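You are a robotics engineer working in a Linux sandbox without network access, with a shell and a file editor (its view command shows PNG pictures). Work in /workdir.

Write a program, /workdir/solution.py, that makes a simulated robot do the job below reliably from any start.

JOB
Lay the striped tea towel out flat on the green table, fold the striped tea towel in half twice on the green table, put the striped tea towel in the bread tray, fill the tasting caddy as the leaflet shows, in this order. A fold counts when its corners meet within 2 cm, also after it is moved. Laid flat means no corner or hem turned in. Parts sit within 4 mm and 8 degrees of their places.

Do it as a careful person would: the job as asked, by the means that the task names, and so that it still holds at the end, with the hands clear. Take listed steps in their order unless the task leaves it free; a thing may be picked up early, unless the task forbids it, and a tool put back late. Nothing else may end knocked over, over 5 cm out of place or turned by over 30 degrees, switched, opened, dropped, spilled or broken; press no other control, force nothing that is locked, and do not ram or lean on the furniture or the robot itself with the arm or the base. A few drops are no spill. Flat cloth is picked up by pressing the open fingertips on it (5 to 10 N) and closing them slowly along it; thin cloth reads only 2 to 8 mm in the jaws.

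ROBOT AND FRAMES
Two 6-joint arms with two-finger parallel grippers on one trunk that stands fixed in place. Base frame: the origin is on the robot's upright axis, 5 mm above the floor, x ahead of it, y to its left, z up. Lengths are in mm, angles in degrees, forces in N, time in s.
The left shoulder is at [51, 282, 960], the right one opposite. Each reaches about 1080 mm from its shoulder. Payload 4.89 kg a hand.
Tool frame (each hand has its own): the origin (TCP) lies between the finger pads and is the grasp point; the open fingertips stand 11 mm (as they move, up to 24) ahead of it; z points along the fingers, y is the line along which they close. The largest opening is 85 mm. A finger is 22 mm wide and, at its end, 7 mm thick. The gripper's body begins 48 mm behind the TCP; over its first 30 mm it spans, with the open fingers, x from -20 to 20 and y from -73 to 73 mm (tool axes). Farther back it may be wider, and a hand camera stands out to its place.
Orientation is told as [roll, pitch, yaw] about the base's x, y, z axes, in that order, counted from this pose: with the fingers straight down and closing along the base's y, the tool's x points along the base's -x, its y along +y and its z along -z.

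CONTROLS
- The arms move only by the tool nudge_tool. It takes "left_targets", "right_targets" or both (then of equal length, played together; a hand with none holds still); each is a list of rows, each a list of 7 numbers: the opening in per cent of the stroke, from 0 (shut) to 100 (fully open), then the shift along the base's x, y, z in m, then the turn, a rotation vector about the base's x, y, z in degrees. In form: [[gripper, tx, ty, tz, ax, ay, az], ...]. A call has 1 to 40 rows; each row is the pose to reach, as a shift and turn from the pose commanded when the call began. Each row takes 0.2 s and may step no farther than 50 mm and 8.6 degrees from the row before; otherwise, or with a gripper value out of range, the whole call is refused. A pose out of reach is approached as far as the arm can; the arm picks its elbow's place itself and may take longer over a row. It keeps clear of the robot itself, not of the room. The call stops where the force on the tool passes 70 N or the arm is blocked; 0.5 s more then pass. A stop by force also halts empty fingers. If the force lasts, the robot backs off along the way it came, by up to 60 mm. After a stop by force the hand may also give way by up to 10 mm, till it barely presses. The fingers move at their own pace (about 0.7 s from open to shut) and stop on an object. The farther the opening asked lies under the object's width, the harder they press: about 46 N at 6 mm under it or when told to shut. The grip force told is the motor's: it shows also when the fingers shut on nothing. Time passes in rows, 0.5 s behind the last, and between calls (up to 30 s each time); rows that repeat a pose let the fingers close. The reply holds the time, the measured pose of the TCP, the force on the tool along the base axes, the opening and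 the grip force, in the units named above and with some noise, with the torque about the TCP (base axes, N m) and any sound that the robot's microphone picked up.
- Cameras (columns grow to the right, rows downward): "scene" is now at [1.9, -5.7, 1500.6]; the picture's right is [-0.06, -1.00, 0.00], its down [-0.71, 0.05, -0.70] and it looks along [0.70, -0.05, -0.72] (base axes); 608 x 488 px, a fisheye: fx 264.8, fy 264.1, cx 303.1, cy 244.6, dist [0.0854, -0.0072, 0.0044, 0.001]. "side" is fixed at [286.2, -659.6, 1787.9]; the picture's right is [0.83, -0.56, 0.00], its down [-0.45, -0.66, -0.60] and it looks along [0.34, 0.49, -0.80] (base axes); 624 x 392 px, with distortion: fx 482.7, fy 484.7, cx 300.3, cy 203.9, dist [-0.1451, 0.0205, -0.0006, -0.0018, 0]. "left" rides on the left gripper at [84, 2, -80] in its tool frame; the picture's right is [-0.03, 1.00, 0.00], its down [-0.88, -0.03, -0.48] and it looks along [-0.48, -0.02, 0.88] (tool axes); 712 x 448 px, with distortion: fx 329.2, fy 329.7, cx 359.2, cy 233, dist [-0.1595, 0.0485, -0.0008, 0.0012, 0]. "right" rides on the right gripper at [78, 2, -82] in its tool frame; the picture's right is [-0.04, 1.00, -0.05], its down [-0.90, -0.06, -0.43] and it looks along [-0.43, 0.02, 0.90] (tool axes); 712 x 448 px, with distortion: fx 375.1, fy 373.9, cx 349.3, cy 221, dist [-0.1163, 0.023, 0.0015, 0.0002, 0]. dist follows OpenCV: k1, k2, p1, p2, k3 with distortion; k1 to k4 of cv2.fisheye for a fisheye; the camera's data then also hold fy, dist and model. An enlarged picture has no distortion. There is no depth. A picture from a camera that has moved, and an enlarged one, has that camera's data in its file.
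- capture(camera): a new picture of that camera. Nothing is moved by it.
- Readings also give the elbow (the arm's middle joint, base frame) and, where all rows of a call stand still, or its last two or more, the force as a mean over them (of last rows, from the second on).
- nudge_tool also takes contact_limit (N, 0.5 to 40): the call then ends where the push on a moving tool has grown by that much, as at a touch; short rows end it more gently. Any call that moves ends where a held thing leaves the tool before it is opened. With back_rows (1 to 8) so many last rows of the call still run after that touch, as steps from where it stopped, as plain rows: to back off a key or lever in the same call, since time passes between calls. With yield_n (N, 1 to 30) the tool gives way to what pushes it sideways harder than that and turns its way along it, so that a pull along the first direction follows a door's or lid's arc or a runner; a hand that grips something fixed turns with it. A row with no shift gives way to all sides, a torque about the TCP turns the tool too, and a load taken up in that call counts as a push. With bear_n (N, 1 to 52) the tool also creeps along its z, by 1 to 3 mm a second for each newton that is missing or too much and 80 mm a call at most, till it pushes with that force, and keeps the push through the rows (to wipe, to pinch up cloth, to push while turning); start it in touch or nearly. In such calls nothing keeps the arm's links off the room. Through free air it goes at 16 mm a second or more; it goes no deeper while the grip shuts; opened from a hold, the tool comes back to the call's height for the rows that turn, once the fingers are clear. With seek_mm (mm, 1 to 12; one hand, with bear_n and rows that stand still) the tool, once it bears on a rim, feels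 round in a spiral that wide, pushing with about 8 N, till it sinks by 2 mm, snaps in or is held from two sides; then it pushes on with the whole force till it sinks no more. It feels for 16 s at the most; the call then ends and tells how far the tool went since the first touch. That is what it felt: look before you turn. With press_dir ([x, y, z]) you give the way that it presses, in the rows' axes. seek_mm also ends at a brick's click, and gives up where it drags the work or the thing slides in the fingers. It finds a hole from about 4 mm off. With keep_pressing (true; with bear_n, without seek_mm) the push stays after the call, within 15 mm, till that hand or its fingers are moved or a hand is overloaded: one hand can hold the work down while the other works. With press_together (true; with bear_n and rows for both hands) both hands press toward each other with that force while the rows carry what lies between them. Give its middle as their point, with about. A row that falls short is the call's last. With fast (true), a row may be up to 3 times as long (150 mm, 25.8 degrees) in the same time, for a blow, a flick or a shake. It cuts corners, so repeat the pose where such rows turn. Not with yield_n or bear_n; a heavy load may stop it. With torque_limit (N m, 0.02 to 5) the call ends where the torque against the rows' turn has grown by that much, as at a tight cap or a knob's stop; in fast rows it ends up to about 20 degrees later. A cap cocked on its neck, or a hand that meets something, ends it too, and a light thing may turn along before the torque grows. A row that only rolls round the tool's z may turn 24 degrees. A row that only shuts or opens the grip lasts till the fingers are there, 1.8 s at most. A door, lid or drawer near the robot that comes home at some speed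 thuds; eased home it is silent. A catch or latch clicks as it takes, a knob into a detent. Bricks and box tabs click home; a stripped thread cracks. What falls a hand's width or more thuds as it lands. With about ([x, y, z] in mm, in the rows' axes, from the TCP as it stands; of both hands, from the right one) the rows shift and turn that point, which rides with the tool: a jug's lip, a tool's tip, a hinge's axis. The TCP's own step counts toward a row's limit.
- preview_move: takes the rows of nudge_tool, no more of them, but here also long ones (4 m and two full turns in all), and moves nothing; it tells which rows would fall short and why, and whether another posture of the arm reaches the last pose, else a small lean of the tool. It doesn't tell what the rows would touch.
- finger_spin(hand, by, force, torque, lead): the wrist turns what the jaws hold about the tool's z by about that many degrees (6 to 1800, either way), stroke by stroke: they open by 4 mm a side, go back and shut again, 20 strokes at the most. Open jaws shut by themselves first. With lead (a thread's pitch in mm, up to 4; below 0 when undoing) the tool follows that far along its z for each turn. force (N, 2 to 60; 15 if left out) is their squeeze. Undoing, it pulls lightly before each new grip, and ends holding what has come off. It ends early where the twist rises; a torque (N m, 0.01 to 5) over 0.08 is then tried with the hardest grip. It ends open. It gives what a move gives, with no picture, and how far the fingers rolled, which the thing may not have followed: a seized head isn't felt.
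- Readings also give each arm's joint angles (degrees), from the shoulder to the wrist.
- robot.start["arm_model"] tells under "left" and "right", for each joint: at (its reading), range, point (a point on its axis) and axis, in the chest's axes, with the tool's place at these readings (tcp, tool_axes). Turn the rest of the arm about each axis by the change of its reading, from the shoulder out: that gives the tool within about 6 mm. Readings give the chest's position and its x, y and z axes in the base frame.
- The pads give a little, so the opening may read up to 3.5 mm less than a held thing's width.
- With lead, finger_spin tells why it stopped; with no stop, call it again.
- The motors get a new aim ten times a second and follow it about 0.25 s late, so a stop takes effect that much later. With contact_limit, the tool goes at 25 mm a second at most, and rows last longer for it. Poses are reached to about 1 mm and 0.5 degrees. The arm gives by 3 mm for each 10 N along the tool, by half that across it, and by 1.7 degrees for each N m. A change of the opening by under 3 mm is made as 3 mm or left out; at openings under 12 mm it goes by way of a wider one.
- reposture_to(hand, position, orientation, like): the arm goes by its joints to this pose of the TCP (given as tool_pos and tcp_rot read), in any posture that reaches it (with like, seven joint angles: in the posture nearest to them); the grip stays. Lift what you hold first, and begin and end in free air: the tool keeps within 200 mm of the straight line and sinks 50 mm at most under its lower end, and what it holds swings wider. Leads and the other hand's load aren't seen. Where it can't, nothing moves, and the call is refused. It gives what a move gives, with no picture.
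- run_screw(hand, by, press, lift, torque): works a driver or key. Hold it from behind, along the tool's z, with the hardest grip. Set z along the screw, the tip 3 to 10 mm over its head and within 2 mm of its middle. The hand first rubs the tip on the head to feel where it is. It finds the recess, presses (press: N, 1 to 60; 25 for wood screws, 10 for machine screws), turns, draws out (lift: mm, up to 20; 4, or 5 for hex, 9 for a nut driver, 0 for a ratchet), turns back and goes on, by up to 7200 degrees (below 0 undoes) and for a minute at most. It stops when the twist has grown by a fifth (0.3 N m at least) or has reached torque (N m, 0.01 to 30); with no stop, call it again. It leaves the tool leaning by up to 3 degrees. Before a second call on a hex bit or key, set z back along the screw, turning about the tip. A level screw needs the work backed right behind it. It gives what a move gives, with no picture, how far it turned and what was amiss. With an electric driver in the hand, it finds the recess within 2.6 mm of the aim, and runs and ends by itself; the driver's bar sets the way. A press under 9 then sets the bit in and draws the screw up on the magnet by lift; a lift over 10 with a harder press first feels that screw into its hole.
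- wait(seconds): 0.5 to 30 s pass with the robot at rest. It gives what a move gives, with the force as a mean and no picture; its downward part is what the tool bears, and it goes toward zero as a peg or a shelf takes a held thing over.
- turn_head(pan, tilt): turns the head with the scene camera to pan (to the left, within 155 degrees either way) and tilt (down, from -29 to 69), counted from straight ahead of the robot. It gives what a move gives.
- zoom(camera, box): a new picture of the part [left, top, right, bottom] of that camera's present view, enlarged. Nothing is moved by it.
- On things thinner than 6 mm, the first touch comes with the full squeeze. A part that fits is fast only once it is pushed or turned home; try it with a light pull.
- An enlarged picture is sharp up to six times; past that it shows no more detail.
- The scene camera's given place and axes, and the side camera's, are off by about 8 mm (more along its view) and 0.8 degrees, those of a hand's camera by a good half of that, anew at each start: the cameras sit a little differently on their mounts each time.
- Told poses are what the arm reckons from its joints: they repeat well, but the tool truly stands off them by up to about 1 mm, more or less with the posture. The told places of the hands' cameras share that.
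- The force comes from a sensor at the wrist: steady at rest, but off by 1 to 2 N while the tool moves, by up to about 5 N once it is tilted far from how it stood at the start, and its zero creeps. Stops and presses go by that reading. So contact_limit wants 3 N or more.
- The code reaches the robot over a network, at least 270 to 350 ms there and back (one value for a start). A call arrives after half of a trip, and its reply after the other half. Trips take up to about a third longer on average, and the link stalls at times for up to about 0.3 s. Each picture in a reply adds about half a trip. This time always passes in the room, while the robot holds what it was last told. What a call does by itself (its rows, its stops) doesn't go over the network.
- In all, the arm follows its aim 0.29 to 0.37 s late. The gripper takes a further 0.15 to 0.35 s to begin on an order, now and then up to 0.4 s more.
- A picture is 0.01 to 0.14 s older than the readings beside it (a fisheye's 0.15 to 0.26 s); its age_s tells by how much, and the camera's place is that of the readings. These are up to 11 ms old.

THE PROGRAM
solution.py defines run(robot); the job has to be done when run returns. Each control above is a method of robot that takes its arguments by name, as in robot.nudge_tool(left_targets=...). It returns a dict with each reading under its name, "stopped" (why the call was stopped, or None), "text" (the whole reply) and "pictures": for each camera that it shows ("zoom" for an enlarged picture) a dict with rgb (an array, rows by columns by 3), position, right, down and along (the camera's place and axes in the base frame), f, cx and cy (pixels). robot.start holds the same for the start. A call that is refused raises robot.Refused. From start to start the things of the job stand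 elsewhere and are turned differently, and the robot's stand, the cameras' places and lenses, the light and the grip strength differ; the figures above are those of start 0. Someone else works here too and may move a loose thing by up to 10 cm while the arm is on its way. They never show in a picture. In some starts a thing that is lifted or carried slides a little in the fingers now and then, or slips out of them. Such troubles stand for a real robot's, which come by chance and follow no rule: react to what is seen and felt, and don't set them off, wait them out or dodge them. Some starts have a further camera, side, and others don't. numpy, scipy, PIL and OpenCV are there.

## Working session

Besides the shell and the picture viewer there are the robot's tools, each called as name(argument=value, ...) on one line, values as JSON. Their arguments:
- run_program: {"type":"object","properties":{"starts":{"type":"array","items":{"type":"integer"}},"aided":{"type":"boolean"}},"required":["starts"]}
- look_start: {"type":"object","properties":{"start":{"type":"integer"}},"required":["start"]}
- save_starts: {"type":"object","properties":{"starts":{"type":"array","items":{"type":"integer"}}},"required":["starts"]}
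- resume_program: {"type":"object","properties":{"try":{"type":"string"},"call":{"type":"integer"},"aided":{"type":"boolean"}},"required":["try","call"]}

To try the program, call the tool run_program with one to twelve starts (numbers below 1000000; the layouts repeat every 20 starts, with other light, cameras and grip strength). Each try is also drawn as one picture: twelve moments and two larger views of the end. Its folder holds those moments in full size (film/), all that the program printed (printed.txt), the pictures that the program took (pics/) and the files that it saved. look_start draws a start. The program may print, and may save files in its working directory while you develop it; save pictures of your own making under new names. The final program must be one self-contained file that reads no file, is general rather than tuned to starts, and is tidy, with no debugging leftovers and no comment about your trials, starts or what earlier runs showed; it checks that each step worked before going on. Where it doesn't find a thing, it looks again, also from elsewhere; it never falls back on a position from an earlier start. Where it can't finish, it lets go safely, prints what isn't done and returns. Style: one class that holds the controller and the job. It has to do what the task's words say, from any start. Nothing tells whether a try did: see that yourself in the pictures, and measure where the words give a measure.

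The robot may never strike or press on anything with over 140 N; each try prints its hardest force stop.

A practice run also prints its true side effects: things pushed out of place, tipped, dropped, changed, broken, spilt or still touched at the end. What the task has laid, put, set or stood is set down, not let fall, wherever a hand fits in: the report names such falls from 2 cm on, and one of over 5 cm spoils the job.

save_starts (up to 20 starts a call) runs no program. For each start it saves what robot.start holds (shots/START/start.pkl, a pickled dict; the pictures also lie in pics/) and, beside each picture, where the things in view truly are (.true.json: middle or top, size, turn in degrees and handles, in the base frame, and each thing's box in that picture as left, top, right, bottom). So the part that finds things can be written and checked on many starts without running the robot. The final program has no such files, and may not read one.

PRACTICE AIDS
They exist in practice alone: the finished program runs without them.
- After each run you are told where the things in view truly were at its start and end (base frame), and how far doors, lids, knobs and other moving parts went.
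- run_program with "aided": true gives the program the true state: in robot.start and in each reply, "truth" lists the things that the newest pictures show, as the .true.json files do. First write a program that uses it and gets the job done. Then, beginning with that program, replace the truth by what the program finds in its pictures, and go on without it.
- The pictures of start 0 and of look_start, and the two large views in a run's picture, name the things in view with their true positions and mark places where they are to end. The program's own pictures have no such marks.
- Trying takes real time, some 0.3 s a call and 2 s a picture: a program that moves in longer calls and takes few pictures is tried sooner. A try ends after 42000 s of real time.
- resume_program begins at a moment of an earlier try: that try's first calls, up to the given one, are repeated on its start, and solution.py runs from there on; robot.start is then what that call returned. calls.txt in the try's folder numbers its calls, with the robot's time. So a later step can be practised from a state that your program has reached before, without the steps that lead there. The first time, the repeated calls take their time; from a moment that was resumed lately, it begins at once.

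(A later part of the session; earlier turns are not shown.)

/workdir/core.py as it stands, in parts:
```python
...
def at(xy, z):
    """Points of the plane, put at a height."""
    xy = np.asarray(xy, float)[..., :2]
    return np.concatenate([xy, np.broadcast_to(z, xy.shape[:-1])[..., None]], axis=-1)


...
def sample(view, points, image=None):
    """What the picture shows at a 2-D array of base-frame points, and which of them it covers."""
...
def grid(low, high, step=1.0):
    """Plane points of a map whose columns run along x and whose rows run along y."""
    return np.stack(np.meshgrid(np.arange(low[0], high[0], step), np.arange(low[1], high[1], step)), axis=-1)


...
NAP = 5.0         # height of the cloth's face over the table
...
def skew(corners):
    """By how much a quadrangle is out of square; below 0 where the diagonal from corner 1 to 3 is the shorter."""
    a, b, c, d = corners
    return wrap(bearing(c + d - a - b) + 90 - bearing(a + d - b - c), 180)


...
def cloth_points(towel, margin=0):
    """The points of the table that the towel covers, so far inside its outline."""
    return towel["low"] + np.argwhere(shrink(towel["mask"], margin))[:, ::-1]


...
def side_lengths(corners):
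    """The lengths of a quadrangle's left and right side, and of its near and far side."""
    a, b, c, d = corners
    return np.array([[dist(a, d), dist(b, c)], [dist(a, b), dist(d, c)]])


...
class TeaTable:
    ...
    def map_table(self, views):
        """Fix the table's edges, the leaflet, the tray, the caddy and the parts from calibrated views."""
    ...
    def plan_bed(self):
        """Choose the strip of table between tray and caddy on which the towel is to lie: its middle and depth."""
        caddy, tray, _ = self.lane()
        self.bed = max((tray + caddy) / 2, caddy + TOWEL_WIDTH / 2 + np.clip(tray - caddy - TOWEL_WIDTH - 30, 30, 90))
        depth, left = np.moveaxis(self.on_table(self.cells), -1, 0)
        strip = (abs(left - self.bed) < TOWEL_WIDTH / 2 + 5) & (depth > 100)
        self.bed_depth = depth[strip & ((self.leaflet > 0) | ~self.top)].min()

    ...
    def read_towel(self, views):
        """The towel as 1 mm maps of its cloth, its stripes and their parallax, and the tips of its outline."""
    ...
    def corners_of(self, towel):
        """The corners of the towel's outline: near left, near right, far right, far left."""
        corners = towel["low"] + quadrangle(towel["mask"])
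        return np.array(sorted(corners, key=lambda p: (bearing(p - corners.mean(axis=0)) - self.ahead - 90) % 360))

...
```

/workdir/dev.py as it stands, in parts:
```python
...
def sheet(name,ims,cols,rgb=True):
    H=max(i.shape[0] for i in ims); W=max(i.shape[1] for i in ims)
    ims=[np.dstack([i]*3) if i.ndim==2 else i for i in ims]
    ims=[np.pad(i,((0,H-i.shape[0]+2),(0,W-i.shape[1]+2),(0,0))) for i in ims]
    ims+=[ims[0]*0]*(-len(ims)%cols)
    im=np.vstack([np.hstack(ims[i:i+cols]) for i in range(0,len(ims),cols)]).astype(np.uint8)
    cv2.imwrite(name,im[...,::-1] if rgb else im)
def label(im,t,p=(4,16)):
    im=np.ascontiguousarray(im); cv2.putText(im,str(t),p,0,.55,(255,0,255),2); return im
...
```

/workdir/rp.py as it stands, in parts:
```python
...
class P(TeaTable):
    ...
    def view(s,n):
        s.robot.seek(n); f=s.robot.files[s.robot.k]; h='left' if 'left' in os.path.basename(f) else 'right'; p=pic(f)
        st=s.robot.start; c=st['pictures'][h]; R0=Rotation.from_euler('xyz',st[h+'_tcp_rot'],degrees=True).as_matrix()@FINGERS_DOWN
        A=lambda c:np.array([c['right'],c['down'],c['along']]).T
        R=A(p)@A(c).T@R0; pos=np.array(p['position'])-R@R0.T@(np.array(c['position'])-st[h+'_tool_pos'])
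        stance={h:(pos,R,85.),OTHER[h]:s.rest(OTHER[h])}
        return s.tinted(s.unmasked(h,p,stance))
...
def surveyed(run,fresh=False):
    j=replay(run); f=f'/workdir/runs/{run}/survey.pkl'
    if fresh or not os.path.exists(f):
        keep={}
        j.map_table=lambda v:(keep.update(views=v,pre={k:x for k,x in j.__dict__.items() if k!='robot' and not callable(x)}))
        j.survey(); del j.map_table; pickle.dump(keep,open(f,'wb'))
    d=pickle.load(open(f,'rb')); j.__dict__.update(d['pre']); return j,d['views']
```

View /workdir/v/a.png

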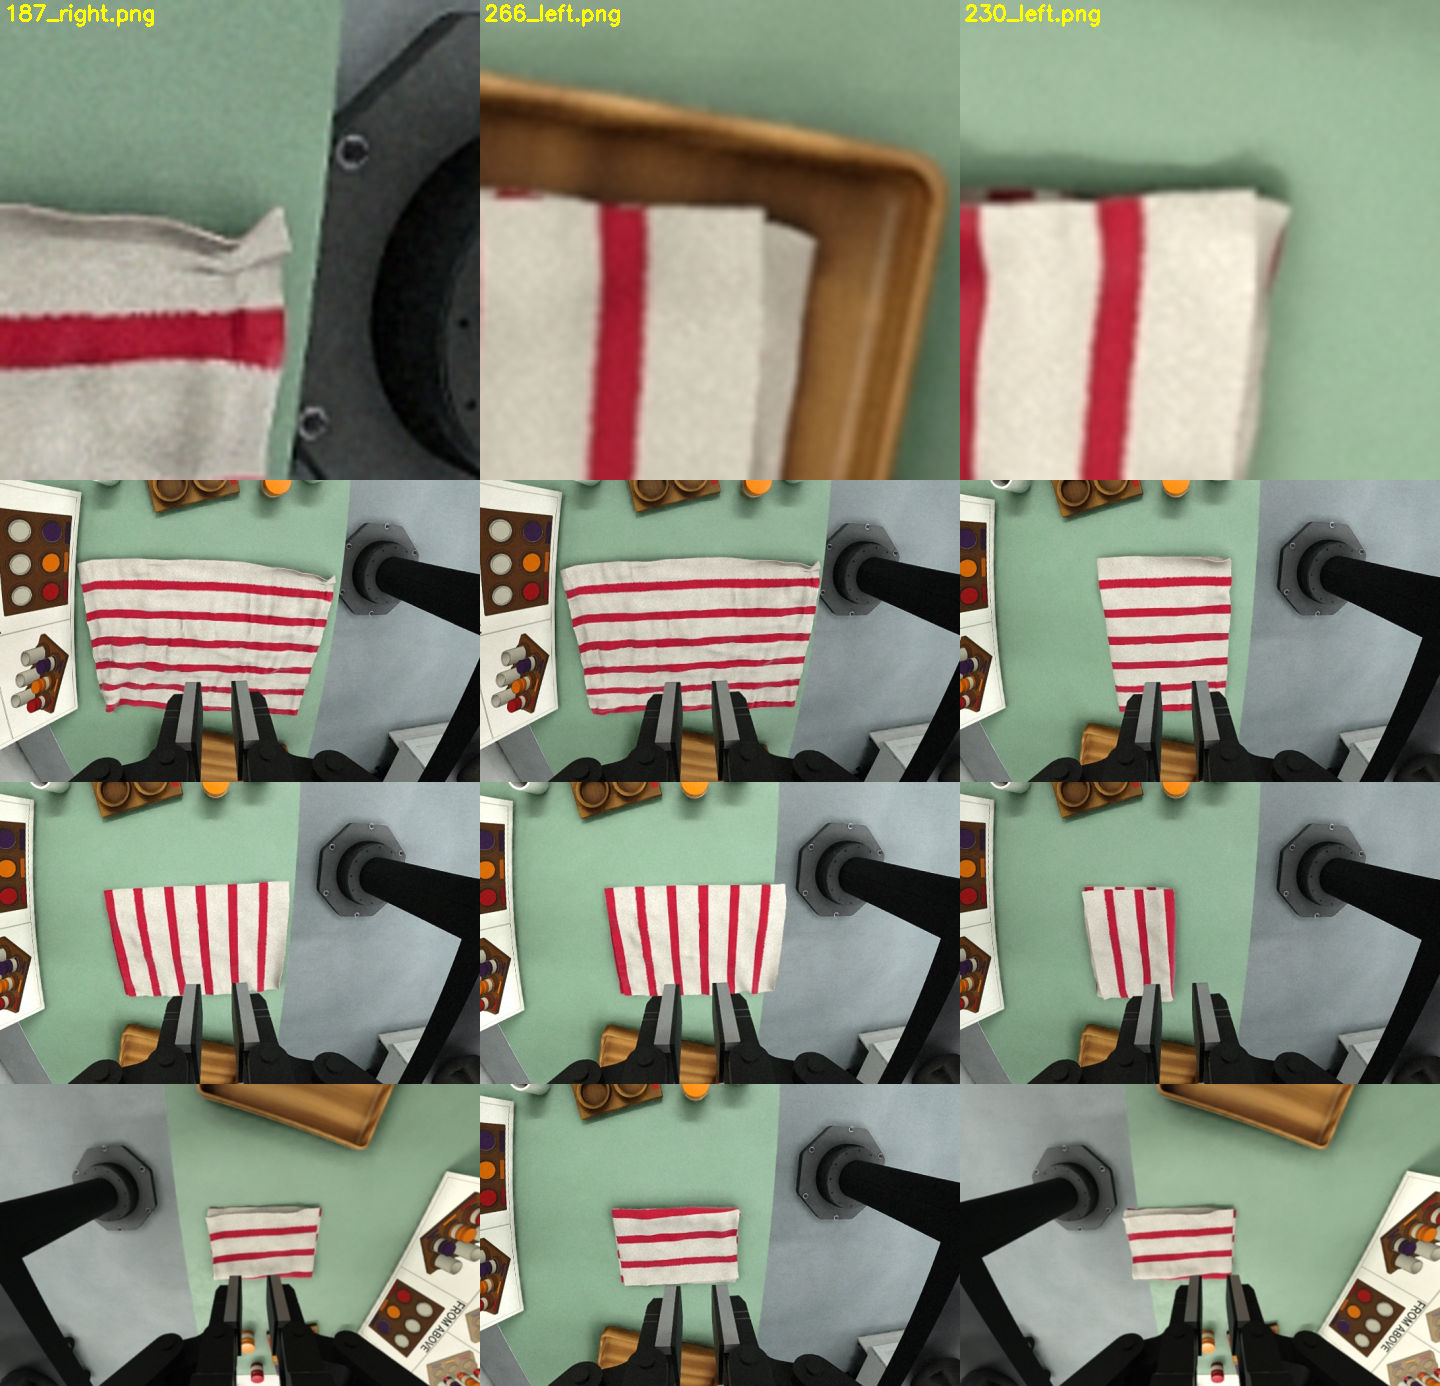

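```bash
cd /workdir && python3 fin.py; ls runs/083_start133 runs/083_start133/film; cat rp.py; ls *.py | tr '\n' ' '
```

```text
91 [0 3 2 1] along [-1.  0.  2. -2.] across [ 2. -2.  2. -2.] z [ 1.  2.  4. 12.] max3d 11.7 max2d 5.0
92 [2 1 0 3] along [ 0. -1. -2.  2.] across [-1. -3.  6. -2.] z [0. 2. 3. 6.] max3d 9.1 max2d 9.0
93 [1 2 3 0] along [-4. -3.  1.  6.] across [-4.  3. -1.  2.] z [ 1.  8. 14. 15.] max3d 18.1 max2d 11.4
94 [0 3 2 1] along [ 3.  2. -1. -4.] across [ 8.  0. -3. -5.] z [ 1.  3.  6. 10.] max3d 16.7 max2d 14.0
95 [0 3 2 1] along [ 4. -1.  0. -3.] across [ 2.  2.  4. -8.] z [1. 3. 5. 9.] max3d 15.0 max2d 12.7
96 [2 1 3 0] along [ 1.  7. -2. -6.] across [11. -6. -4. -2.] z [ 6.  7. 12. 15.] max3d 18.1 max2d 18.0
97 [1 2 3 0] along [ 1.  4. -1. -4.] across [-0.  3. -1. -2.] z [ 9. 10. 17. 22.] max3d 15.1 max2d 9.2
98 [0 3 2 1] along [ 3.  4. -4. -2.] across [ 2. -1.  4. -5.] z [ 3.  5.  7. 20.] max3d 19.3 max2d 9.5
100 [3 0 1 2] along [-1. -2.  6. -3.] across [ 4.  4. -8.  0.] z [ 1.  6. 11. 14.] max3d 17.2 max2d 15.0
101 [3 2 0 1] along [ 0.  1.  2. -4.] across [-2.  0.  8. -7.] z [ 4.  5.  6. 11.] max3d 17.0 max2d 16.3
102 [3 0 1 2] along [ 1.  3. -0. -4.] across [ 1.  2. -3. -0.] z [ 7.  9. 12. 18.] max3d 12.1 max2d 7.1
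runs/083_start133:
calls.txt
film
film.png
pics
printed.txt
solution.py

runs/083_start133/film:
00_0s.png
01_20s.png
02_53s.png
03_107s.png
04_136s.png
05_173s.png
06_228s.png
07_299s.png
08_376s.png
09_531s.png
10_659s.png
11_802s.png
"""offline replay of a run's survey from its pictures"""
from dj import *
class Replay:
    class Refused(Exception): pass
    truth=None; n=0
    def __init__(s,run):
        s.no=int(run.split('start')[1]); s.run=run
        f=f'/workdir/shots/{s.no}/start.pkl'
        s.start=pickle.load(open(f,'rb'))
        s.files=pics('/workdir/runs/'+run); s.k=0; s.t0=time.time()
        T=[t for f in glob.glob(f'/workdir/shots/{s.no}/pics/*.true.json') for t in json.load(open(f))['things']]
        s.things=T; s.table=([t for t in T if t['name']=='green table']+[{'top':[0,0,t['top'][2]-5]} for t in T if t['name']=='bread tray' and 'top' in t])[0]
    def log(s,*a): pass
    def turn_head(s,**k): return {}
    def seek(s,n): s.k=[int(os.path.basename(f).split('_')[0]) for f in s.files].index(n)
    def capture(s,camera):
        f=s.files[s.k]; s.k+=1; assert camera in f,(camera,f); return {'pictures':{camera:pic(f)}}
    def zoom(s,**k): return s.capture('zoom')
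    def nudge_tool(s,**kw):
        j=s.j; out={'stopped':None,'text':''}
        for h in HANDS:
            if h+'_targets' in kw:
                r=np.array(kw[h+'_targets'][-1]); out[h+'_tool_pos']=j.aim[h][0]+r[1:4]*1000
                out[h+'_tcp_rot']=Rotation.from_matrix(turn(r[4:])@j.aim[h][1]@FINGERS_DOWN).as_euler('xyz',degrees=True); out[h+'_finger_gap']=r[0]*.85
        return out
class P(TeaTable):
    def touch_edge(s,bare):
        t=s.robot.table
        if 'yaw' in t: s.ahead=wrap(t['yaw']+90,180); s.edge=np.array(t['top'][:2])-300*heading(s.ahead)
    def touch_table(s,bare): s.seen_floor=s.floor; s.floor=s.robot.table['top'][2]
    def view(s,n):
        s.robot.seek(n); f=s.robot.files[s.robot.k]; h='left' if 'left' in os.path.basename(f) else 'right'; p=pic(f)
        st=s.robot.start; c=st['pictures'][h]; R0=Rotation.from_euler('xyz',st[h+'_tcp_rot'],degrees=True).as_matrix()@FINGERS_DOWN
        A=lambda c:np.array([c['right'],c['down'],c['along']]).T
        R=A(p)@A(c).T@R0; pos=np.array(p['position'])-R@R0.T@(np.array(c['position'])-st[h+'_tool_pos'])
        stance={h:(pos,R,85.),OTHER[h]:s.rest(OTHER[h])}
        return s.tinted(s.unmasked(h,p,stance))
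def replay(run,cls=P):
    r=Replay(run); j=cls(r); r.j=j; return j
def surveyed(run,fresh=False):
    j=replay(run); f=f'/workdir/runs/{run}/survey.pkl'
    if fresh or not os.path.exists(f):
        keep={}
        j.map_table=lambda v:(keep.update(views=v,pre={k:x for k,x in j.__dict__.items() if k!='robot' and not callable(x)}))
        j.survey(); del j.map_table; pickle.dump(keep,open(f,'wb'))
    d=pickle.load(open(f,'rb')); j.__dict__.update(d['pre']); return j,d['views']
build.py cand_071.py cand_073.py core.py dev.py dj.py drop.py drop2.py drop3.py e.py e71.py e72.py e74.py e80.py e81.py e82.py exp.py f0.py f1.py f2.py fake.py fimg.py fin.py final_066.py final_074.py final_083.py folds.py keys.py keys2.py lib0.py lint.py lint2.py m.py mont.py pmap.py rp.py s99.py sheet.py solution.py story.py t1.py t10.py t11.py t12.py t13.py t14.py t15.py t16.py t17.py t18.py t19.py t2.py t20.py t21.py t22.py t23.py t24.py t25.py t26.py t27.py t28.py t29.py t3.py t30.py t31.py t32.py t33.py t34.py t35.py t36.py t37.py t38.py t39.py t4.py t40.py t41.py t42.py t43.py t44.py t44s.py t45.py t46.py t47.py t48.py t49.py t5.py t50.py t51.py t52.py t53.py t54.py t55.py t56.py t57.py t58.py t59.py t6.py t60.py t61.py t62.py t63.py t64.py t65.py t66.py t67.py t68.py t69.py t7.py t70.py t71.py t8.py t9.py 
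```

```bash
cd /workdir && cat src/q_cloth.py; cat dj.py
```

```text
    # ------------------------------------------------------------ handling cloth
    # A "hold" is the fingertips' x, y and height over the table, the yaw, and the lean as a plane vector.

    def waypoint(self, hold, opening):
        return self.fingertips(hold[:2], hold[2], attitude(hold[3], np.hypot(*hold[4:]), bearing(hold[4:])), opening)

    def hold(self, hand):
        """The hold that a hand has now."""
        position, axes = self.aim[hand]
        tip = position + tip_reach(self.opening[hand]) * axes[:, 2]
        height = position[2] - self.fingertips(tip, 0.0, axes, self.opening[hand])[0][2]
        lean = np.degrees(np.arccos(min(-axes[2, 2], 1.0))) * unit(axes[:2, 2])
        return np.array([*tip[:2], height, self.wrist_yaw(hand, position, axes), *lean])

    def ease(self, holds, before, ground):
        """Lean the hands, near to what the holds wish, so that they reach and keep off each other and the things."""
        def leant(leans):
            return {hand: np.r_[holds[hand][:4], lean] for hand, lean in zip(holds, leans.reshape(-1, 2))}

        def faults(leans):
            poses = {hand: (*self.aim[hand], self.opening[hand]) for hand in HANDS}
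            poses.update({hand: self.waypoint(hold, self.opening[hand]) for hand, hold in leant(leans).items()})
            balls = {hand: self.balls(hand, *poses[hand]) for hand in HANDS}
            short = [22 - ball_gap(*balls.values())]
            for hand in holds:
                bulk = balls[hand][balls[hand][:, 3] > 20]
                short += [2 * (14 - self.slack(hand, *poses[hand][:2])),
                          10 - (bulk[:, 2] - bulk[:, 3] - self.floor - ground[self.cell_of(bulk)]).min()]
            return np.r_[np.maximum(short, 0), 0.15 * (leans - wish), 0.15 * (leans - start)]

        wish, start = (np.concatenate([source[hand][4:] for hand in holds]) for source in (holds, before))
        return leant(optimize.least_squares(faults, start + 0.1, xtol=1e-3, ftol=1e-3, max_nfev=25).x)

    def lead(self, tracks, **options):
        """Lead the fingertips through equally many holds, over what is in their way; tell whether they got there."""
        ground = cv2.dilate(self.relief(self.parts), disc(30 / CELL))
        ground[self.on_table(self.cells)[..., 0] < -45] = -500
        lowest = 1.25 * cv2.dilate(self.relief(self.parts), disc(18 / CELL))
        last = eased = {hand: self.hold(hand) for hand in tracks}
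        paths = {hand: [] for hand in tracks}
        for holds in zip(*tracks.values()):
            change = {hand: np.asarray(hold) - last[hand] for hand, hold in zip(tracks, holds)}
            count = 1 + int(max(max(np.linalg.norm(c[:3]) / 80, abs(c[3]) / 15) for c in change.values()))
            for left in range(count, 0, -1):
                clear = {}
                for hand in tracks:
                    step = change[hand] / count
                    last = {**last, hand: last[hand] + step}
                    near = last[hand][:2] + np.linspace(-1, left > 1, 17)[:, None] * step[:2]
                    clear[hand] = np.r_[last[hand][:2], max(last[hand][2], *lowest[self.cell_of(near)]), last[hand][3:]]
                eased = self.ease(clear, eased, ground)
                for hand in tracks:
                    paths[hand].append(self.waypoint(eased[hand], self.opening[hand]))
        return self.move(paths, **options) and self.arrived({hand: path[-1] for hand, path in paths.items()})

    def pinch_choices(self, hand, place, yaw, strict, room):
        """The holds in which a hand can pinch at a place, as (cost, hold, balls), the best first."""
        choices = []
        for spin, lean in itertools.product(range(-180, 180, 15), (0, 12, -12, 22, -22, 30, -30, -38)):
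            pose = self.fingertips(place, 2.0, attitude(yaw + spin, lean, yaw + spin), PINCH)
            turned = self.wrist_yaw(hand, *pose[:2])
            if self.slack(hand, pose[0] + 50 * UP, pose[1]) > 8 and abs(turned - self.straight(hand, *pose[:2])) < 155:
                balls = self.balls(hand, *pose)
                free = self.clearance(room, balls)
                if free > 2:
                    cost = strict * abs(wrap(spin, 180)) + 0.05 * abs(spin) + 0.7 * abs(lean) + 3 * max(12 - free, 0)
                    choices.append((cost, np.array([*place, 0.0, turned, *lean * heading(turned)]), balls))
        return sorted(choices, key=lambda choice: choice[0])

    def plan_pinch(self, spots, hands=HANDS, strict=0.3):
        """Hands and holds, in the order of one or two (place, yaw) spots, for pinching there; or None."""
        room, plans = self.room_map(self.relief(self.parts)), []
        for order in itertools.permutations(hands, len(spots)):
            crossed = -sum(SIDE[hand] * self.on_table(place)[1] for hand, (place, _) in zip(order, spots))
            if crossed > 60 and len(spots) > 1:
                continue
            choices = [self.pinch_choices(hand, *spot, strict, room) for hand, spot in zip(order, spots)]
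            if len(spots) == 1:
                other = OTHER[order[0]]
                pose = (*self.aim[other], 0.0) if self.has_cloth(other) else self.rest(other)
                choices.append([(0.0, None, self.balls(other, *pose))])
            for pick in sorted(itertools.product(*choices), key=lambda p: p[0][0] + p[1][0]):
                if ball_gap(pick[0][2], pick[1][2]) > 16:
                    plans.append((pick[0][0] + pick[1][0] + 0.2 * crossed,
                                  {hand: choice[1] for hand, choice in zip(order, pick)}))
                    break
        return min(plans, key=lambda plan: plan[0], default=(0, None))[1]

    def has_cloth(self, hand):
        return self.opening[hand] == 0 and self.gap(hand) > 0.45

    def pinch(self, holds, opening):
        """From above, press the open fingertips on the cloth and close them slowly; tell whether all have hold of it."""
        paths = {hand: [self.waypoint(raised(hold, height), opening) for height in (50, 13)]
                 for hand, hold in holds.items()}
        self.move(paths, speed=120)
        if not self.arrived({hand: path[-1] for hand, path in paths.items()}):
            return False
        openings = [opening] * 7 + [*np.arange(opening, 14, -7.5), 0.0, 0.0]
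        self.play({hand: [(*self.aim[hand], width) for width in openings] for hand in holds}, **PRESS)
        return all(self.has_cloth(hand) for hand in holds)

    def let_go(self, hands, opening=PINCH):
        """Open the fingers and draw them out of the cloth."""
        holds = {hand: self.hold(hand) for hand in hands}
        self.move({hand: [self.waypoint(hold, opening)] for hand, hold in holds.items()}, settle=2)
        self.lead({hand: [hold + [*-share * hold[4:], height, 0, 0, 0] for share, height in ((0.8, 14), (1, 90))]
                   for hand, hold in holds.items()}, speed=80)

    def hover(self, holds):
        """Bring open hands over their holds; a hand with nothing to do rests."""
        goals = {hand: self.rest(hand) for hand in HANDS if not self.has_cloth(hand)}
        for hand, hold in holds.items():
            goals[hand] = self.waypoint(hold + [-10, 35 * SIDE[hand], 125, 0, 0, 0], PINCH)
        self.travel(goals, settle=1)

    def holders(self):
        return [hand for hand in HANDS if self.has_cloth(hand)]

    def take_overhang(self, lefts, facing=None):
        """Grip cloth that stands over the table's near edge by its faces, which leaves no crease."""
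        def lower_tip(hand, depth, height, opening):
            axes = attitude(self.ahead + self.facing[hand], EDGE_LEAN, self.ahead)
            upward = axes[:, 1] * np.sign(axes[2, 1])
            tip = at(self.spot(depth, lefts[hand]), self.floor + height)
            return tip + opening / 2 * upward - tip_reach(opening) * axes[:, 2], axes, opening

        def through(*stages, **options):
            return self.move({hand: [lower_tip(hand, *stage) for stage in stages] for hand in lefts}, **options)

        self.facing.update({hand: facing or -SIDE[hand] * 90 for hand in lefts})
        if not self.travel({hand: lower_tip(hand, -45, 40, 76.0) for hand in lefts}):
            return False
        through((-45, -36, 76.0), (-16, -36, 76.0), speed=120)
        through((-4, -36, 76.0), speed=25, contact_limit=4)
        through((-4, 4, 76.0), speed=60)
        through(*[(-3, 9, opening) for opening in (66.0, 56.0, 46.0, 36.0, 26.0, 16.0, 0.0)], settle=2)
        return all(self.has_cloth(hand) for hand in lefts)

    def carry_line(self, holds, *stages, **options):
        """Lead hands as one through stages of (middle, height, turn from the holds, lean); tell whether all hold on."""
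        middle = np.mean([hold[:2] for hold in holds.values()], axis=0)
        self.lead({hand: [np.array([*placed(hold[:2] - middle, place, spin), height, hold[3] + spin, *lean])
                          for place, height, spin, lean in stages] for hand, hold in holds.items()}, **options)
        return len(self.holders()) == len(holds)

    def poise(self, strokes, openings, spin=0.0):
        """Bring the fingertips just over the starts of strokes, leant to reach their ends; tell if they got there."""
        starts, ends = ({hand: np.array([*strokes[hand][k], height, self.hold(hand)[3] + turned, 0, 0]) for hand in HANDS}
                        for k, height, turned in ((0, 13, -spin / 2), (-1, 50, spin / 2)))
        self.move({hand: [(None, None, openings.get(hand, 0.0))] for hand in HANDS})
        for hand, end in self.ease(ends, ends, np.zeros(self.top.shape)).items():
            starts[hand][4:] = 1.15 * end[4:]
        return self.lead({hand: [raised(hold, 50), hold] for hand, hold in starts.items()}, speed=180)

    def lift_off(self):
        self.move({hand: [(self.aim[hand][0] + 40 * UP, None, None), (self.aim[hand][0] + 60 * UP, None, 14.0)]
                   for hand in HANDS}, speed=120)

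    def rub(self, strokes, spin=0.0):
        """Press both hands' shut fingers on the cloth and draw it along strokes of equally many points.

        From the strokes' second point on, the hands turn by spin.
        """
        if self.poise(strokes, {}, spin):
            legs = np.linalg.norm(np.diff(list(strokes.values()), axis=1), axis=-1).max(axis=0)
            rows = {}
            for hand, stroke in strokes.items():
                steps = np.zeros((len(stroke), 6))
                steps[:, :2], steps[1:, 3] = stroke - stroke[0], np.linspace(0, spin, len(legs))
                parts = [np.linspace(*steps[k:k + 2], 3 + int(leg / max(6, legs.sum() / (35 - 3 * len(legs)))))
                         for k, leg in enumerate(legs)]
                rows[hand] = [self.waypoint(self.hold(hand) + step, 0.0) for step in np.vstack([steps[[0] * 5], *parts])]
            self.play(rows, **PRESS)
        self.lift_off()

    def sweep(self, corner, hem, side):
        """Hold the towel down with one hand, and with the other stroke open a corner that is turned up."""
        hand, holder = HANDS if hem @ heading(self.ahead + 90) < 0 else HANDS[::-1]
        inward = unit(hem + side)
        if self.poise({hand: [corner + 75 * inward], holder: [corner + 190 * hem + 70 * side]}, {holder: 24.0}):
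            self.move({holder: [(None, None, None)]}, settle=7, keep_pressing=True, **PRESS)
            self.lead({hand: [np.r_[corner + way * inward, 5, self.hold(hand)[3:]] for way in (75, -10)]}, speed=40)
        self.lift_off()

    def slide(self, hand, start, goal, spin, opening=85.0):
        """Press open fingertips on the towel at a hold, and slide and turn it; a hand that holds it goes along."""
        if not self.travel({hand: self.waypoint(raised(start, 16), opening)}):
            return False
        for _ in range(3):
            self.move({hand: [(None, None, None)]}, settle=6, **PRESS)
            if self.force(hand)[2] > 6.5:
                break
        shift = goal - start[:2]
        paths = {other: [(self.aim[other][0] + at(shift, 0.0), None, None)] for other in self.holders()}
        end = self.hold(hand) + [*shift, -len(paths), spin, 0, 0]
        self.move({**paths, hand: [self.waypoint(end, opening)]}, speed=50, **({} if paths else PRESS))
        self.move({hand: [(self.aim[hand][0] + 60 * UP, None, None)]}, speed=120)
        return True

    def slide_towel(self, middle, direction, goal, spin):
        """Slide and turn the towel with the left hand's fingertips, set in a line along a direction."""
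        outward = self.outward("left", middle)
        yaw = wrap(direction + 90 + spin / 2 - outward, 180) + outward - spin / 2
        self.retire("right")
        self.slide("left", np.array([*middle, 0, yaw, 0, 0]), goal, spin)
"""dev subclass with logging"""
from core import *
from dev import *
def towel_img(j,t,C=None):
    P=grid(t['low'],t['low']+659.5); S=[sample(v,at(P,j.floor+NAP)) for v in t['views']]
    w=np.array([s[1]+1e-3 for s in S])[...,None]; im=((np.array([s[0] for s in S])*w).sum(0)/w.sum(0)).astype(np.uint8)
    im=np.ascontiguousarray(im)
    for p in (outline(t['mask']).astype(int)[::3] if t['mask'].any() else []): im[p[1],p[0]]=(255,255,0)
    for c in t['tips']:
        if c['likeness']>.25:
            q=(c['point']-t['low']).astype(int); cv2.line(im,tuple(q),tuple((q+30*heading(c['short'])).astype(int)),(255,0,255),1)
            cv2.putText(im,f"{c['likeness']*100:.0f}",tuple((q+-22*heading(c['inward'])+[-14,5]).astype(int)),0,.45,(0,0,0),1)
    if C is not None:
        for k,p in enumerate(C):
            q=(p[:2]-t['low']).astype(int); cv2.circle(im,tuple(q),3,(0,0,255),-1); cv2.putText(im,str(k),tuple(q+4),0,.45,(0,0,255),1)
    return im[110:550,50:560]
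class J(TeaTable):
    nsee=0; ndbg=0; film=('taut',)
    def C(s): return np.array(s.robot.thing('towel')[0]['own_corners']) if s.robot.truth and s.robot.thing('towel') else None
    def read_towel(s,*a,**k):
        t=super().read_towel(*a,**k); s.nsee+=1
        kind='top' if len(a[0])>1 else 'one' if a[0][0]['origin'][2]>s.floor+330 else 'close'
        cv2.imwrite(f'see{s.nsee:02d}_{kind}.png',towel_img(s,t,s.C())[...,::-1])
        pickle.dump(({'views':t['views']},s.C()),open(f'see{s.nsee:02d}.pkl','wb')); save(s,f'see{s.nsee:02d}')
        s.robot.log('TC',kind,tc(s) if s.C() is not None else None,s.C() is not None and [s.robot.thing('towel')[0][k] for k in('lies_open','top_z')])
        return t
    limit=4500
    def see_towel(s,*a):
        if time.time()-s.robot.t0>s.limit and s.done==0: raise Trouble('dev time limit')
        return super().see_towel(*a)
    def debug(s,name,*a):
        s.robot.log('DBG',name,short(a))
        if name not in s.film: return
        s.nsee+=1
        if not hasattr(s,'sv'): s.sv=make_view(s.robot.capture(camera='scene')['pictures']['scene']); s.sv['rgb']=s.sv['rgb'][:1,:1]
        m=np.mean([s.pose(h)[0] for h in s.holders() or HANDS],0)
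        p=project(s.sv,at(m,(m[2]+s.floor)/2)); b=(np.r_[p-75,p+75]).astype(int).tolist()
        cv2.imwrite(f'see{s.nsee:02d}_{name}.png',s.robot.zoom(camera='scene',box=b)['pictures']['zoom']['rgb'][...,::-1])
        if s.C() is not None: s.robot.log('TC',name,tc(s))
trace(TeaTable,'inspect','locate','plan_righting','grasp','carry_part','survey','pinch','take_tip','fetch_corner','trail','unfurl','lay_out','take_overhang','shift_tray','see_things','is_spread','put_in_tray','fill_caddy','slide','rub','sweep','square','halve')

def resume(robot,run,name,call,cls=None):
    r=Rec(robot); j=(cls or J)(r); keep={k:getattr(j,k) for k in('state','aim','opening')}
    restore(j,run,name,False); j.__dict__.update(keep); r.n+=call; j.nsee=0
    j.opening={h:0.0 if j.gap(h)<10 else j.gap(h) for h in HANDS}
    return r,j

def variant():
    for k in range(20):
        try: os.mkdir(f'/workdir/var/{k}'); print('variant',k); return k
        except FileExistsError: pass
def tc(j):
    C=j.C(); return np.c_[j.on_table(C),C[:,2]-j.floor].round().astype(int).tolist()

def whole(robot):
    r=Rec(robot); j=J(r)
    try: j.work()
    finally: r.log('END done',j.done); save(j,'end')
```

save_starts(starts=[126,130,132,133])

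```text
shots/126: start.pkl, pics/000_scene.true.json, pics/000_right.true.json, pics/000_left.true.json, pics/000_side.true.json
shots/130: start.pkl, pics/000_scene.true.json, pics/000_right.true.json, pics/000_left.true.json, pics/000_side.true.json
shots/132: start.pkl, pics/000_scene.true.json, pics/000_right.true.json, pics/000_left.true.json, pics/000_side.true.json
shots/133: start.pkl, pics/000_scene.true.json, pics/000_right.true.json, pics/000_left.true.json, pics/000_side.true.json
```

```bash
cd /workdir && cat folds.py; cat dev.py; ls shots | tr '\n' ' '; ls runs | tr '\n' ' '
```

```text
import sys,glob,numpy as np,itertools
for d in sorted(sum((glob.glob('runs/'+a+'*') for a in sys.argv[1:]),[])):
    out=[];tc=None;pin=before=''
    for l in open(d+'/log.txt'):
        if ' TRUE ' in l: C=np.array(eval(l.split('TRUE')[1].split('open')[0])); o=l.split('open')[1].split()[0]
        if l.startswith('TC top'): tc=np.array(eval(l[7:].split(']]')[0]+']]'))
        if l.startswith('DBG pinched'): pin=l[12:].strip(); before=o
        if l.startswith(('DBG folded','DBG tray','END')):
            D=lambda a,b:round(np.linalg.norm(C[a]-C[b]))
            s=f"{l.split()[1]} {before+' '+pin if 'fold' in l else ''} open {o} 03:{D(0,3)} 12:{D(1,2)} 01:{D(0,1)} 23:{D(2,3)} 02:{D(0,2)} 13:{D(1,3)} {l[11:].split(']')[0] if 'fold' in l else ''}"
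            if 'fold' in l and D(0,1)<100:
                top=[1,2] if near in(1,2) else [0,3]; s+=f" top-bottom {(2*tc[top].mean(0)-2*tc.mean(0)).round().tolist()}"
            out.append(s)
        if l.startswith('DBG down'): near=tc[:,0].argmin()
    print(d[5:]); print('  '+'\n  '.join(out))
"""development helpers: recorder, loader"""
import pickle,glob,json,time,os,sys,cv2,numpy as np
def load_core():
    ns={}
    for f in sorted(glob.glob('/workdir/src/*.py')): pass
    src=''.join(open(f).read() for f in sorted(glob.glob('/workdir/src/*.py')))
    open('/workdir/core.py','w').write(src)
class Rec:
    cap=1e9
    def __init__(s,robot):
        s._r=robot; s.start=dict(robot.start); s.Refused=robot.Refused; s.n=0; s.t0=time.time()
        if 'arm_model' not in s.start: s.start['arm_model']=pickle.load(open('/workdir/shots/0/start.pkl','rb'))['arm_model']
        s.truth=s.start.get('truth'); s.f=open('log.txt','a'); s.npic=0
        if 'left_tool_pos' not in s.start: s.start.update(robot.wait(seconds=0.5)); s.n+=1
        if not all(h in s.start.get('pictures',{}) for h in ('left','right')):
            s.start['pictures']={h:robot.capture(camera=h)['pictures'][h] for h in ('left','right')}; s.n+=2
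    def log(s,*a):
        with np.printoptions(precision=1,suppress=True,linewidth=200): print(*a,file=s.f,flush=True)
    def thing(s,name): return [t for t in s.truth if name in t['name']]
    def __getattr__(s,name):
        def call(**kw):
            if time.time()-s.t0>s.cap: s.cap+=120; raise TimeoutError('dev cap')
            t=time.time(); r=getattr(s._r,name)(**kw); s.n+=1
            if r.get('truth'): s.truth=r['truth']
            m=f"#{s.n} {name} t={r.get('clock')} real={time.time()-s.t0:.0f}"
            if name=='nudge_tool':
                for h in ('left','right'):
                    if h+'_targets' in kw: m+=f" {h[0].upper()}[{len(kw[h+'_targets'])}] {r[h+'_tool_pos']} {[round(x) for x in r[h+'_tcp_rot']]} F{r[h+'_wrist_force']} g{r[h+'_finger_gap']}"
                m+=' '+str({k:v for k,v in kw.items() if 'targets' not in k} or '')
                if r['stopped']: m+=' STOP '+r['stopped'][:90]
                extra=[l for l in r['text'].split('\n') if not l.startswith(('left_','right_','clock','chest','head','left joints','right joints')) and l.strip() and l not in (r['stopped'] or '')]
                if extra and not r['stopped']: m+=' TXT '+' | '.join(extra)[:200]
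            elif name in('capture','zoom'):
                m+=f" {kw['camera']} pic{s.npic}"; s.npic+=1
                if r.get('truth') and s.thing('towel'): T=s.thing('towel')[0]; m+=f" TRUE {np.array(T['own_corners']).astype(int).tolist()} open {T['lies_open']} top {T['top_z']}"
            s.log(m)
            with open('replies.pkl','ab') as f: pickle.dump((name,kw,{**r,'pictures':{c:{**p,'rgb':cv2.imencode('.png',p['rgb'],[cv2.IMWRITE_PNG_COMPRESSION,1])[1]} for c,p in r.get('pictures',{}).items()}}),f)
            return r
        return call
def pics(run):
    out=[]
    for f in sorted(glob.glob(run+'/pics/*.png'),key=lambda f:int(os.path.basename(f).split('_')[0])):
        if os.path.basename(f).startswith('000'): continue
        out.append(f)
    return out
def pic(f):
    p=json.load(open(f[:-4]+'.json')); p['rgb']=cv2.imread(f)[...,::-1].copy(); return p
def replies(run):
    out=[]
    with open(run+'/replies.pkl','rb') as f:
        while True:
            try: out.append(pickle.load(f))
            except EOFError: return out
def sheet(name,ims,cols,rgb=True):
    H=max(i.shape[0] for i in ims); W=max(i.shape[1] for i in ims)
    ims=[np.dstack([i]*3) if i.ndim==2 else i for i in ims]
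    ims=[np.pad(i,((0,H-i.shape[0]+2),(0,W-i.shape[1]+2),(0,0))) for i in ims]
    ims+=[ims[0]*0]*(-len(ims)%cols)
    im=np.vstack([np.hstack(ims[i:i+cols]) for i in range(0,len(ims),cols)]).astype(np.uint8)
    cv2.imwrite(name,im[...,::-1] if rgb else im)
def label(im,t,p=(4,16)):
    im=np.ascontiguousarray(im); cv2.putText(im,str(t),p,0,.55,(255,0,255),2); return im
def offline(cls=None):
    import core,types
    st=pickle.load(open('/workdir/shots/0/start.pkl','rb'))
    return (cls or core.TeaTable)(types.SimpleNamespace(start=st,log=lambda *a:None))
def sub(f,a,b,n=1):
    p=glob.glob(f'/workdir/src/{f}*.py')[0]; s=open(p).read(); assert s.count(a)>=1 and (n==0 or s.count(a)==n),(f,a,s.count(a)); open(p,'w').write(s.replace(a,b)); load_core()
def redef(f,code):
    """replace (or append) the functions given in code in src file f"""
    import re
    p=glob.glob(f'/workdir/src/{f}*.py')[0]; s=open(p).read()
    ind=re.search(r'^( *)def ',code,re.M).group(1)
    for part in re.split(rf'^(?={ind}def )',code,flags=re.M):
        if not part.strip(): continue
        name=re.match(r' *def (\w+)',part).group(1); part=part.rstrip('\n')+'\n'
        m=re.search(rf'^{ind}def {name}\(.*\n(?:\n*{ind}    .*\n)*',s,re.M)
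        s=s[:m.start()]+part+s[m.end():] if m else s+('\n' if ind else '\n\n')+part
    open(p,'w').write(s); load_core()
def undef(f,*names):
    import re
    p=glob.glob(f'/workdir/src/{f}*.py')[0]; s=open(p).read()
    for name in names:
        m=re.search(rf'(?<=\n)\n+^( {{0,4}})def {name}\(.*\n(?:\n*\1    .*\n)*',s,re.M); s=s[:m.start()]+s[m.end():]
    open(p,'w').write(s); load_core()

def decode(r): return {**r,'pictures':{c:{**p,'rgb':cv2.imdecode(p['rgb'],1)} for c,p in r['pictures'].items()}}
def save(j,name):
    pickle.dump({**{k:v for k,v in j.__dict__.items() if k!='robot' and not callable(v)},'ncall':j.robot.n},open(f'state_{name}.pkl','wb')); j.robot.log('STATE',name,'call',j.robot.n)
def restore(j,run,name,live=True):
    d=pickle.load(open(f'/workdir/runs/{run}/state_{name}.pkl','rb'))
    if live: j.robot.n+=d['ncall']
    j.__dict__.update(d); return j
def startno(): return int(os.getcwd().split('start')[-1].split('_')[0])
def trace(cls,*names):
    for n in names:
        def w(self,*a,_f=getattr(cls,n),_n=n,**k):
            t=time.process_time(); r=_f(self,*a,**k); self.robot.log('>>',_n,str(short(a))[:420],'=',short(r),f'cpu {time.process_time()-t:.1f}'); return r
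        setattr(cls,n,w)
def short(x):
    if isinstance(x,dict): return {k:short(v) for k,v in x.items() if k not in('rgb',)} if 'rgb' not in x else 'view'
    if isinstance(x,(list,tuple)): return [short(v) for v in x]
    if isinstance(x,np.ndarray): return np.round(x.astype(float),1).tolist() if x.size<9 else 'arr'
    if isinstance(x,(float,np.floating)): return round(float(x),2)
    if isinstance(x,(np.bool_,np.integer)): return x.item()
    return x
if __name__=='__main__': load_core()
0 1 10 100 101 102 103 104 105 106 107 108 109 11 110 111 112 113 114 115 116 117 118 119 12 120 121 122 123 126 127 13 130 132 133 14 15 16 17 18 19 2 3 4 5 6 7 73 74 75 76 77 78 79 8 80 81 82 83 84 85 86 87 88 89 9 90 91 92 93 94 95 96 97 98 99 030_start38 031_start38 032_start38 033_start38 034_start38 035_start38 036_start38 037_start38 038_start38 039_start40 039_start41 039_start42 039_start43 039_start44 039_start47 040_start40 040_start41 040_start42 040_start43 040_start44 040_start47 041_start40 041_start41 041_start42 041_start43 041_start44 041_start47 042_start40 042_start41 042_start42 042_start43 042_start44 042_start47 043_start43 044_start43 045_start43 046_start43 047_start43 048_start43 049_start43 050_start45 050_start46 050_start48 050_start49 050_start50 050_start51 051_start45 051_start46 051_start49 051_start52 051_start53 051_start54 052_start53 053_start53 054_start53 055_start55 055_start56 055_start57 055_start58 055_start59 055_start60 056_start53 057_start53 058_start61 058_start62 058_start63 058_start64 058_start65 058_start66 058_start67 058_start68 058_start69 058_start70 059_start71 059_start72 059_start73 059_start74 059_start75 059_start76 059_start77 059_start78 059_start79 059_start80 059_start87 059_start89 060_start81 060_start82 060_start83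 060_start84 060_start85 060_start86 060_start88 060_start90 061_start84 062_start84 063_start82 064_start90 065_start85 066_start100 066_start101 066_start102 066_start91 066_start92 066_start93 066_start94 066_start95 066_start96 066_start97 066_start98 066_start99 067_start99 068_start99 069_start99 070_start99 071_start99 072_start45 072_start58 072_start67 072_start72 072_start87 072_start99 073_start103 073_start104 073_start105 073_start106 073_start107 073_start108 073_start109 073_start110 073_start111 073_start112 073_start58 073_start99 074_start113 074_start114 074_start115 074_start116 074_start117 074_start118 074_start119 074_start120 074_start121 074_start122 074_start123 074_start127 075_start115 079_start101 079_start102 079_start104 079_start106 079_start108 079_start110 080_start115 081_start115 082_start103 082_start105 082_start107 082_start109 082_start111 082_start112 082_start114 082_start116 083_start124 083_start125 083_start126 083_start128 083_start129 083_start130 083_start131 083_start132 083_start133 083_start134 083_start135 083_start136 
```

```bash
cd /workdir && cat > lay.py <<'EOF'
"""layer offset through the stages, from aided logs"""
import sys,glob,numpy as np
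for d in sorted(sum((glob.glob('runs/'+a+'*') for a in sys.argv[1:]),[])):
    out=[];on=False;last=None
    try: L=open(d+'/log.txt').read().split('\n')
    except: continue
    for l in L:
        if ' TRUE ' in l: C=np.array(eval(l.split('TRUE')[1].split('open')[0]),float)
        if l.startswith('DBG up'): on=True; out.append('|'); ids=None
        if l.startswith('>> unfurl') or l.startswith('>> lay_out'): on=False
        if on and (l.startswith('TC top') or l.startswith('DBG tray')):
            if np.linalg.norm(C[0]-C[3])>40: continue
            if ids is None:
                R=[1,2] if C[1,1]<C[0,1] else [0,3]
                # flat: near corners end on top?
                near=flat[R,0].argmin(); rn,rf=R[near],R[1-near]; ln,lf=rn^1,rf^1; ids=(rn,rf,ln,lf)
            rn,rf,ln,lf=ids
            if np.linalg.norm(C[0]-C[1])>100:
                u=(C[rn]+C[rf]-C[ln]-C[lf])[:2]; u/=np.linalg.norm(u)
                out.append(f"R{(C[rn]-C[rf])[:2]@u:+.0f}L{(C[ln]-C[lf])[:2]@u:+.0f}")
            else:
                out.append('['+' '.join(f"{np.linalg.norm(C[a]-C[b]):.0f}" for a,b in((rn,rf),(ln,lf),(rf,lf),(rn,ln)))+']')
        elif l.startswith('TC top') and np.linalg.norm(C[0]-C[3])>300: flat=C
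    print(d[5:],' '.join(out))
EOF
python3 lay.py 058 059 060 072 073 2>&1 | cut -c1-220
```

```text
058_start61 | R-7L-8 R-8L-6 R-7L-7 [6 12 14 7] [6 11 14 8] [6 12 19 11] [6 9 16 8] [64 29 113 54]
058_start62 | R+0L-0 R-2L-1 R-1L-0 [12 9 19 14] [11 8 18 13] [11 9 19 14] [12 6 18 14] [9 14 71 66]
058_start63 | R+6L+3 R+4L+3 R+4L+2 [9 5 16 3] [9 5 16 4] [10 5 18 4] [8 3 14 4]
058_start64 | R-9L+7 R-10L+7 R-6L+6 [20 2 27 22] [15 2 25 16] [17 2 25 16] [15 4 26 17]
058_start65 | R-1L-1 R-2L-0 R-1L-0 [2 1 18 18] [3 2 18 18] [3 2 18 17] [4 3 21 21]
058_start66 | R+1L-10 R+2L-10 R+1L-10 [5 10 11 4] [6 10 11 5] [5 12 14 3] [6 8 9 4]
058_start67 | R-12L-6 R-12L-6 | R-9L+1 R-9L-0 R-9L+2 [4 27 21 33] [4 27 21 34] [4 29 21 36] [2 26 23 34]
058_start68 | R-11L+6 R-11L+6 | R+2L+6 R+3L+5 R+2L+6 [10 3 14 11] [10 4 14 9] [11 25 29 9] [10 5 14 9]
058_start69 
058_start70 | R-0L+3 R-1L+3 R+6L+3 [8 4 21 10] [9 4 21 10] [9 7 25 10] [11 2 20 9]
059_start71 | R+1L-1 R-1L-2 R+0L-2 [6 3 5 7] [6 2 4 8] [6 3 5 7] [6 4 5 7]
059_start72 | R-10L+1 R-10L-0 R-11L+1 [10 3 16 13] [10 4 13 12] [9 3 13 12] [11 4 13 13]
059_start73 | R-7L-3 R-7L-3 | R+1L+1 R+1L+1 | R-4L+2 R-4L+1 R-2L+1 [3 5 8 5] [3 5 6 5] [2 18 20 5] [4 4 7 5]
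059_start74 | R-12L-6 R-12L-6 | R+8L+1 R+8L+1 | R-9L-4 R-10L-4 R-5L-5 [6 5 17 10] [6 4 15 9] [6 5 21 14] [4 3 14 9]
059_start75 | R-5L-2 R-6L-1 R-4L-1 [4 4 12 9] [4 3 8 6] [4 5 10 7] [4 4 8 6]
059_start76 | R+4L-2 R+2L-2 R+4L-2 [6 2 7 8] [6 2 7 8] [6 3 9 8] [5 1 8 7]
059_start77 | R-3L-6 R-3L-5 R-2L-5 [5 6 10 9] [5 6 10 9] [4 5 10 10] [4 5 11 11]
059_start78 | R-3L-7 R-4L-8 R-3L-7 [5 7 17 8] [8 6 18 8] [8 7 24 13] [3 6 14 7]
059_start79 | R+1L+6 R+1L+6 | R-3L+8 R-3L+8 R-2L+8 [19 6 23 7] [20 6 23 7] [23 6 26 6] [21 5 24 6]
059_start80 | R-7L+0 R-7L-1 R-6L-1 [6 4 12 9] [5 3 12 11] [6 10 19 12] [4 4 11 10]
059_start87 | R-3L-1 R-2L-1 R-1L+0 [4 3 17 12] [3 3 14 11] [4 2 20 18] [3 4 12 10]
059_start89 | R+0L+7 R-0L+6 R+0L+6 [11 7 15 9] [11 7 16 9] [11 11 20 9] [10 7 14 8]
060_start81 
060_start82 
060_start83 
060_start84 
060_start85 
060_start86 
060_start88 
060_start90 
072_start45 
072_start58 
072_start67 
072_start72 
072_start87 
072_start99 
073_start103 | R+0L+2 R-2L+2 R-0L+2 [16 3 19 5] [18 3 21 5] [20 5 26 5] [16 3 22 6]
073_start104 | R-6L-3 R-6L-4 R-6L-3 [2 6 9 6] [3 6 10 6] [3 5 9 6] [2 5 9 5]
073_start105 | R-11L-10 R-12L-10 R-9L-10 [7 10 9 10] [7 8 9 9] [7 11 11 9] [4 9 9 7]
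073_start106 | R-10L-5 R-11L-5 R-10L-5 [6 7 7 11] [6 8 5 11] [5 9 9 10] [4 7 6 12]
073_start107 | R+4L+4 R+3L+4 R+10L+3 [15 5 21 5] [14 5 22 6] [19 8 31 6] [17 4 24 5]
073_start108 | R+4L-2 R+2L-2 R+2L-2 [9 3 11 4] [10 2 12 4] [10 3 14 5] [9 3 13 5]
073_start109 | R-3L-2 R-4L-2 R-2L-2 [4 2 4 5] [4 2 4 4] [3 2 6 5] [4 2 5 3]
073_start110 | R-3L+0 R-3L+1 R-3L+1 [5 4 13 6] [7 4 14 7] [6 4 13 6] [7 4 14 7]
073_start111 | R-3L-7 R-5L-7 R-5L-7 [4 6 5 9] [4 7 5 9] [4 9 11 9] [4 7 5 9]
073_start112 | R-5L-7 R-6L-6 R-5L-6 [3 9 13 9] [4 8 12 9] [4 9 14 10] [5 8 13 9]
073_start58 | R-6L+3 R-9L+3 R+1L+3 [33 3 34 8] [33 3 34 8]
073_start99 | R+4L+5 R+3L+5 R+4L+5 [13 4 18 2] [14 4 18 2] [17 9 26 2] [17 5 22 2]
```

```bash
cd /workdir && cat > t90.py <<'EOF'
from rp import *
import sys
run=sys.argv[1]; j,views=surveyed(run); j.map_table(views); j.plan_bed()
ims=[]
for n in map(int,sys.argv[2:]):
    vs=[j.view(n),j.view(n+1)]; t=j.read_towel(vs); c=cloth_points(t).mean(0)
    P=grid(c-150,c+150,0.6)
    for v in vs: ims.append(label(sample(v,at(P,j.floor+NAP))[0].astype(np.uint8),n))
    print(n,side_lengths(j.corners_of(t)).round(),skew(j.corners_of(t)))
sheet('v/a.png',ims,4)
EOF
python3 t90.py 083_start133 199 207 216 230 238 246
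```

```text
199 [[206. 207.]
 [292. 299.]] -1.3700814929313907
207 [[297. 301.]
 [204. 203.]] 1.8093731636119372
216 [[276. 270.]
 [208. 205.]] -0.11625977430031753
230 [[148. 152.]
 [206. 209.]] 0.6247128427502844
238 [[212. 205.]
 [145. 147.]] 0.25539228845892126
246 [[181. 195.]
 [149. 148.]] 4.338242659552606
```

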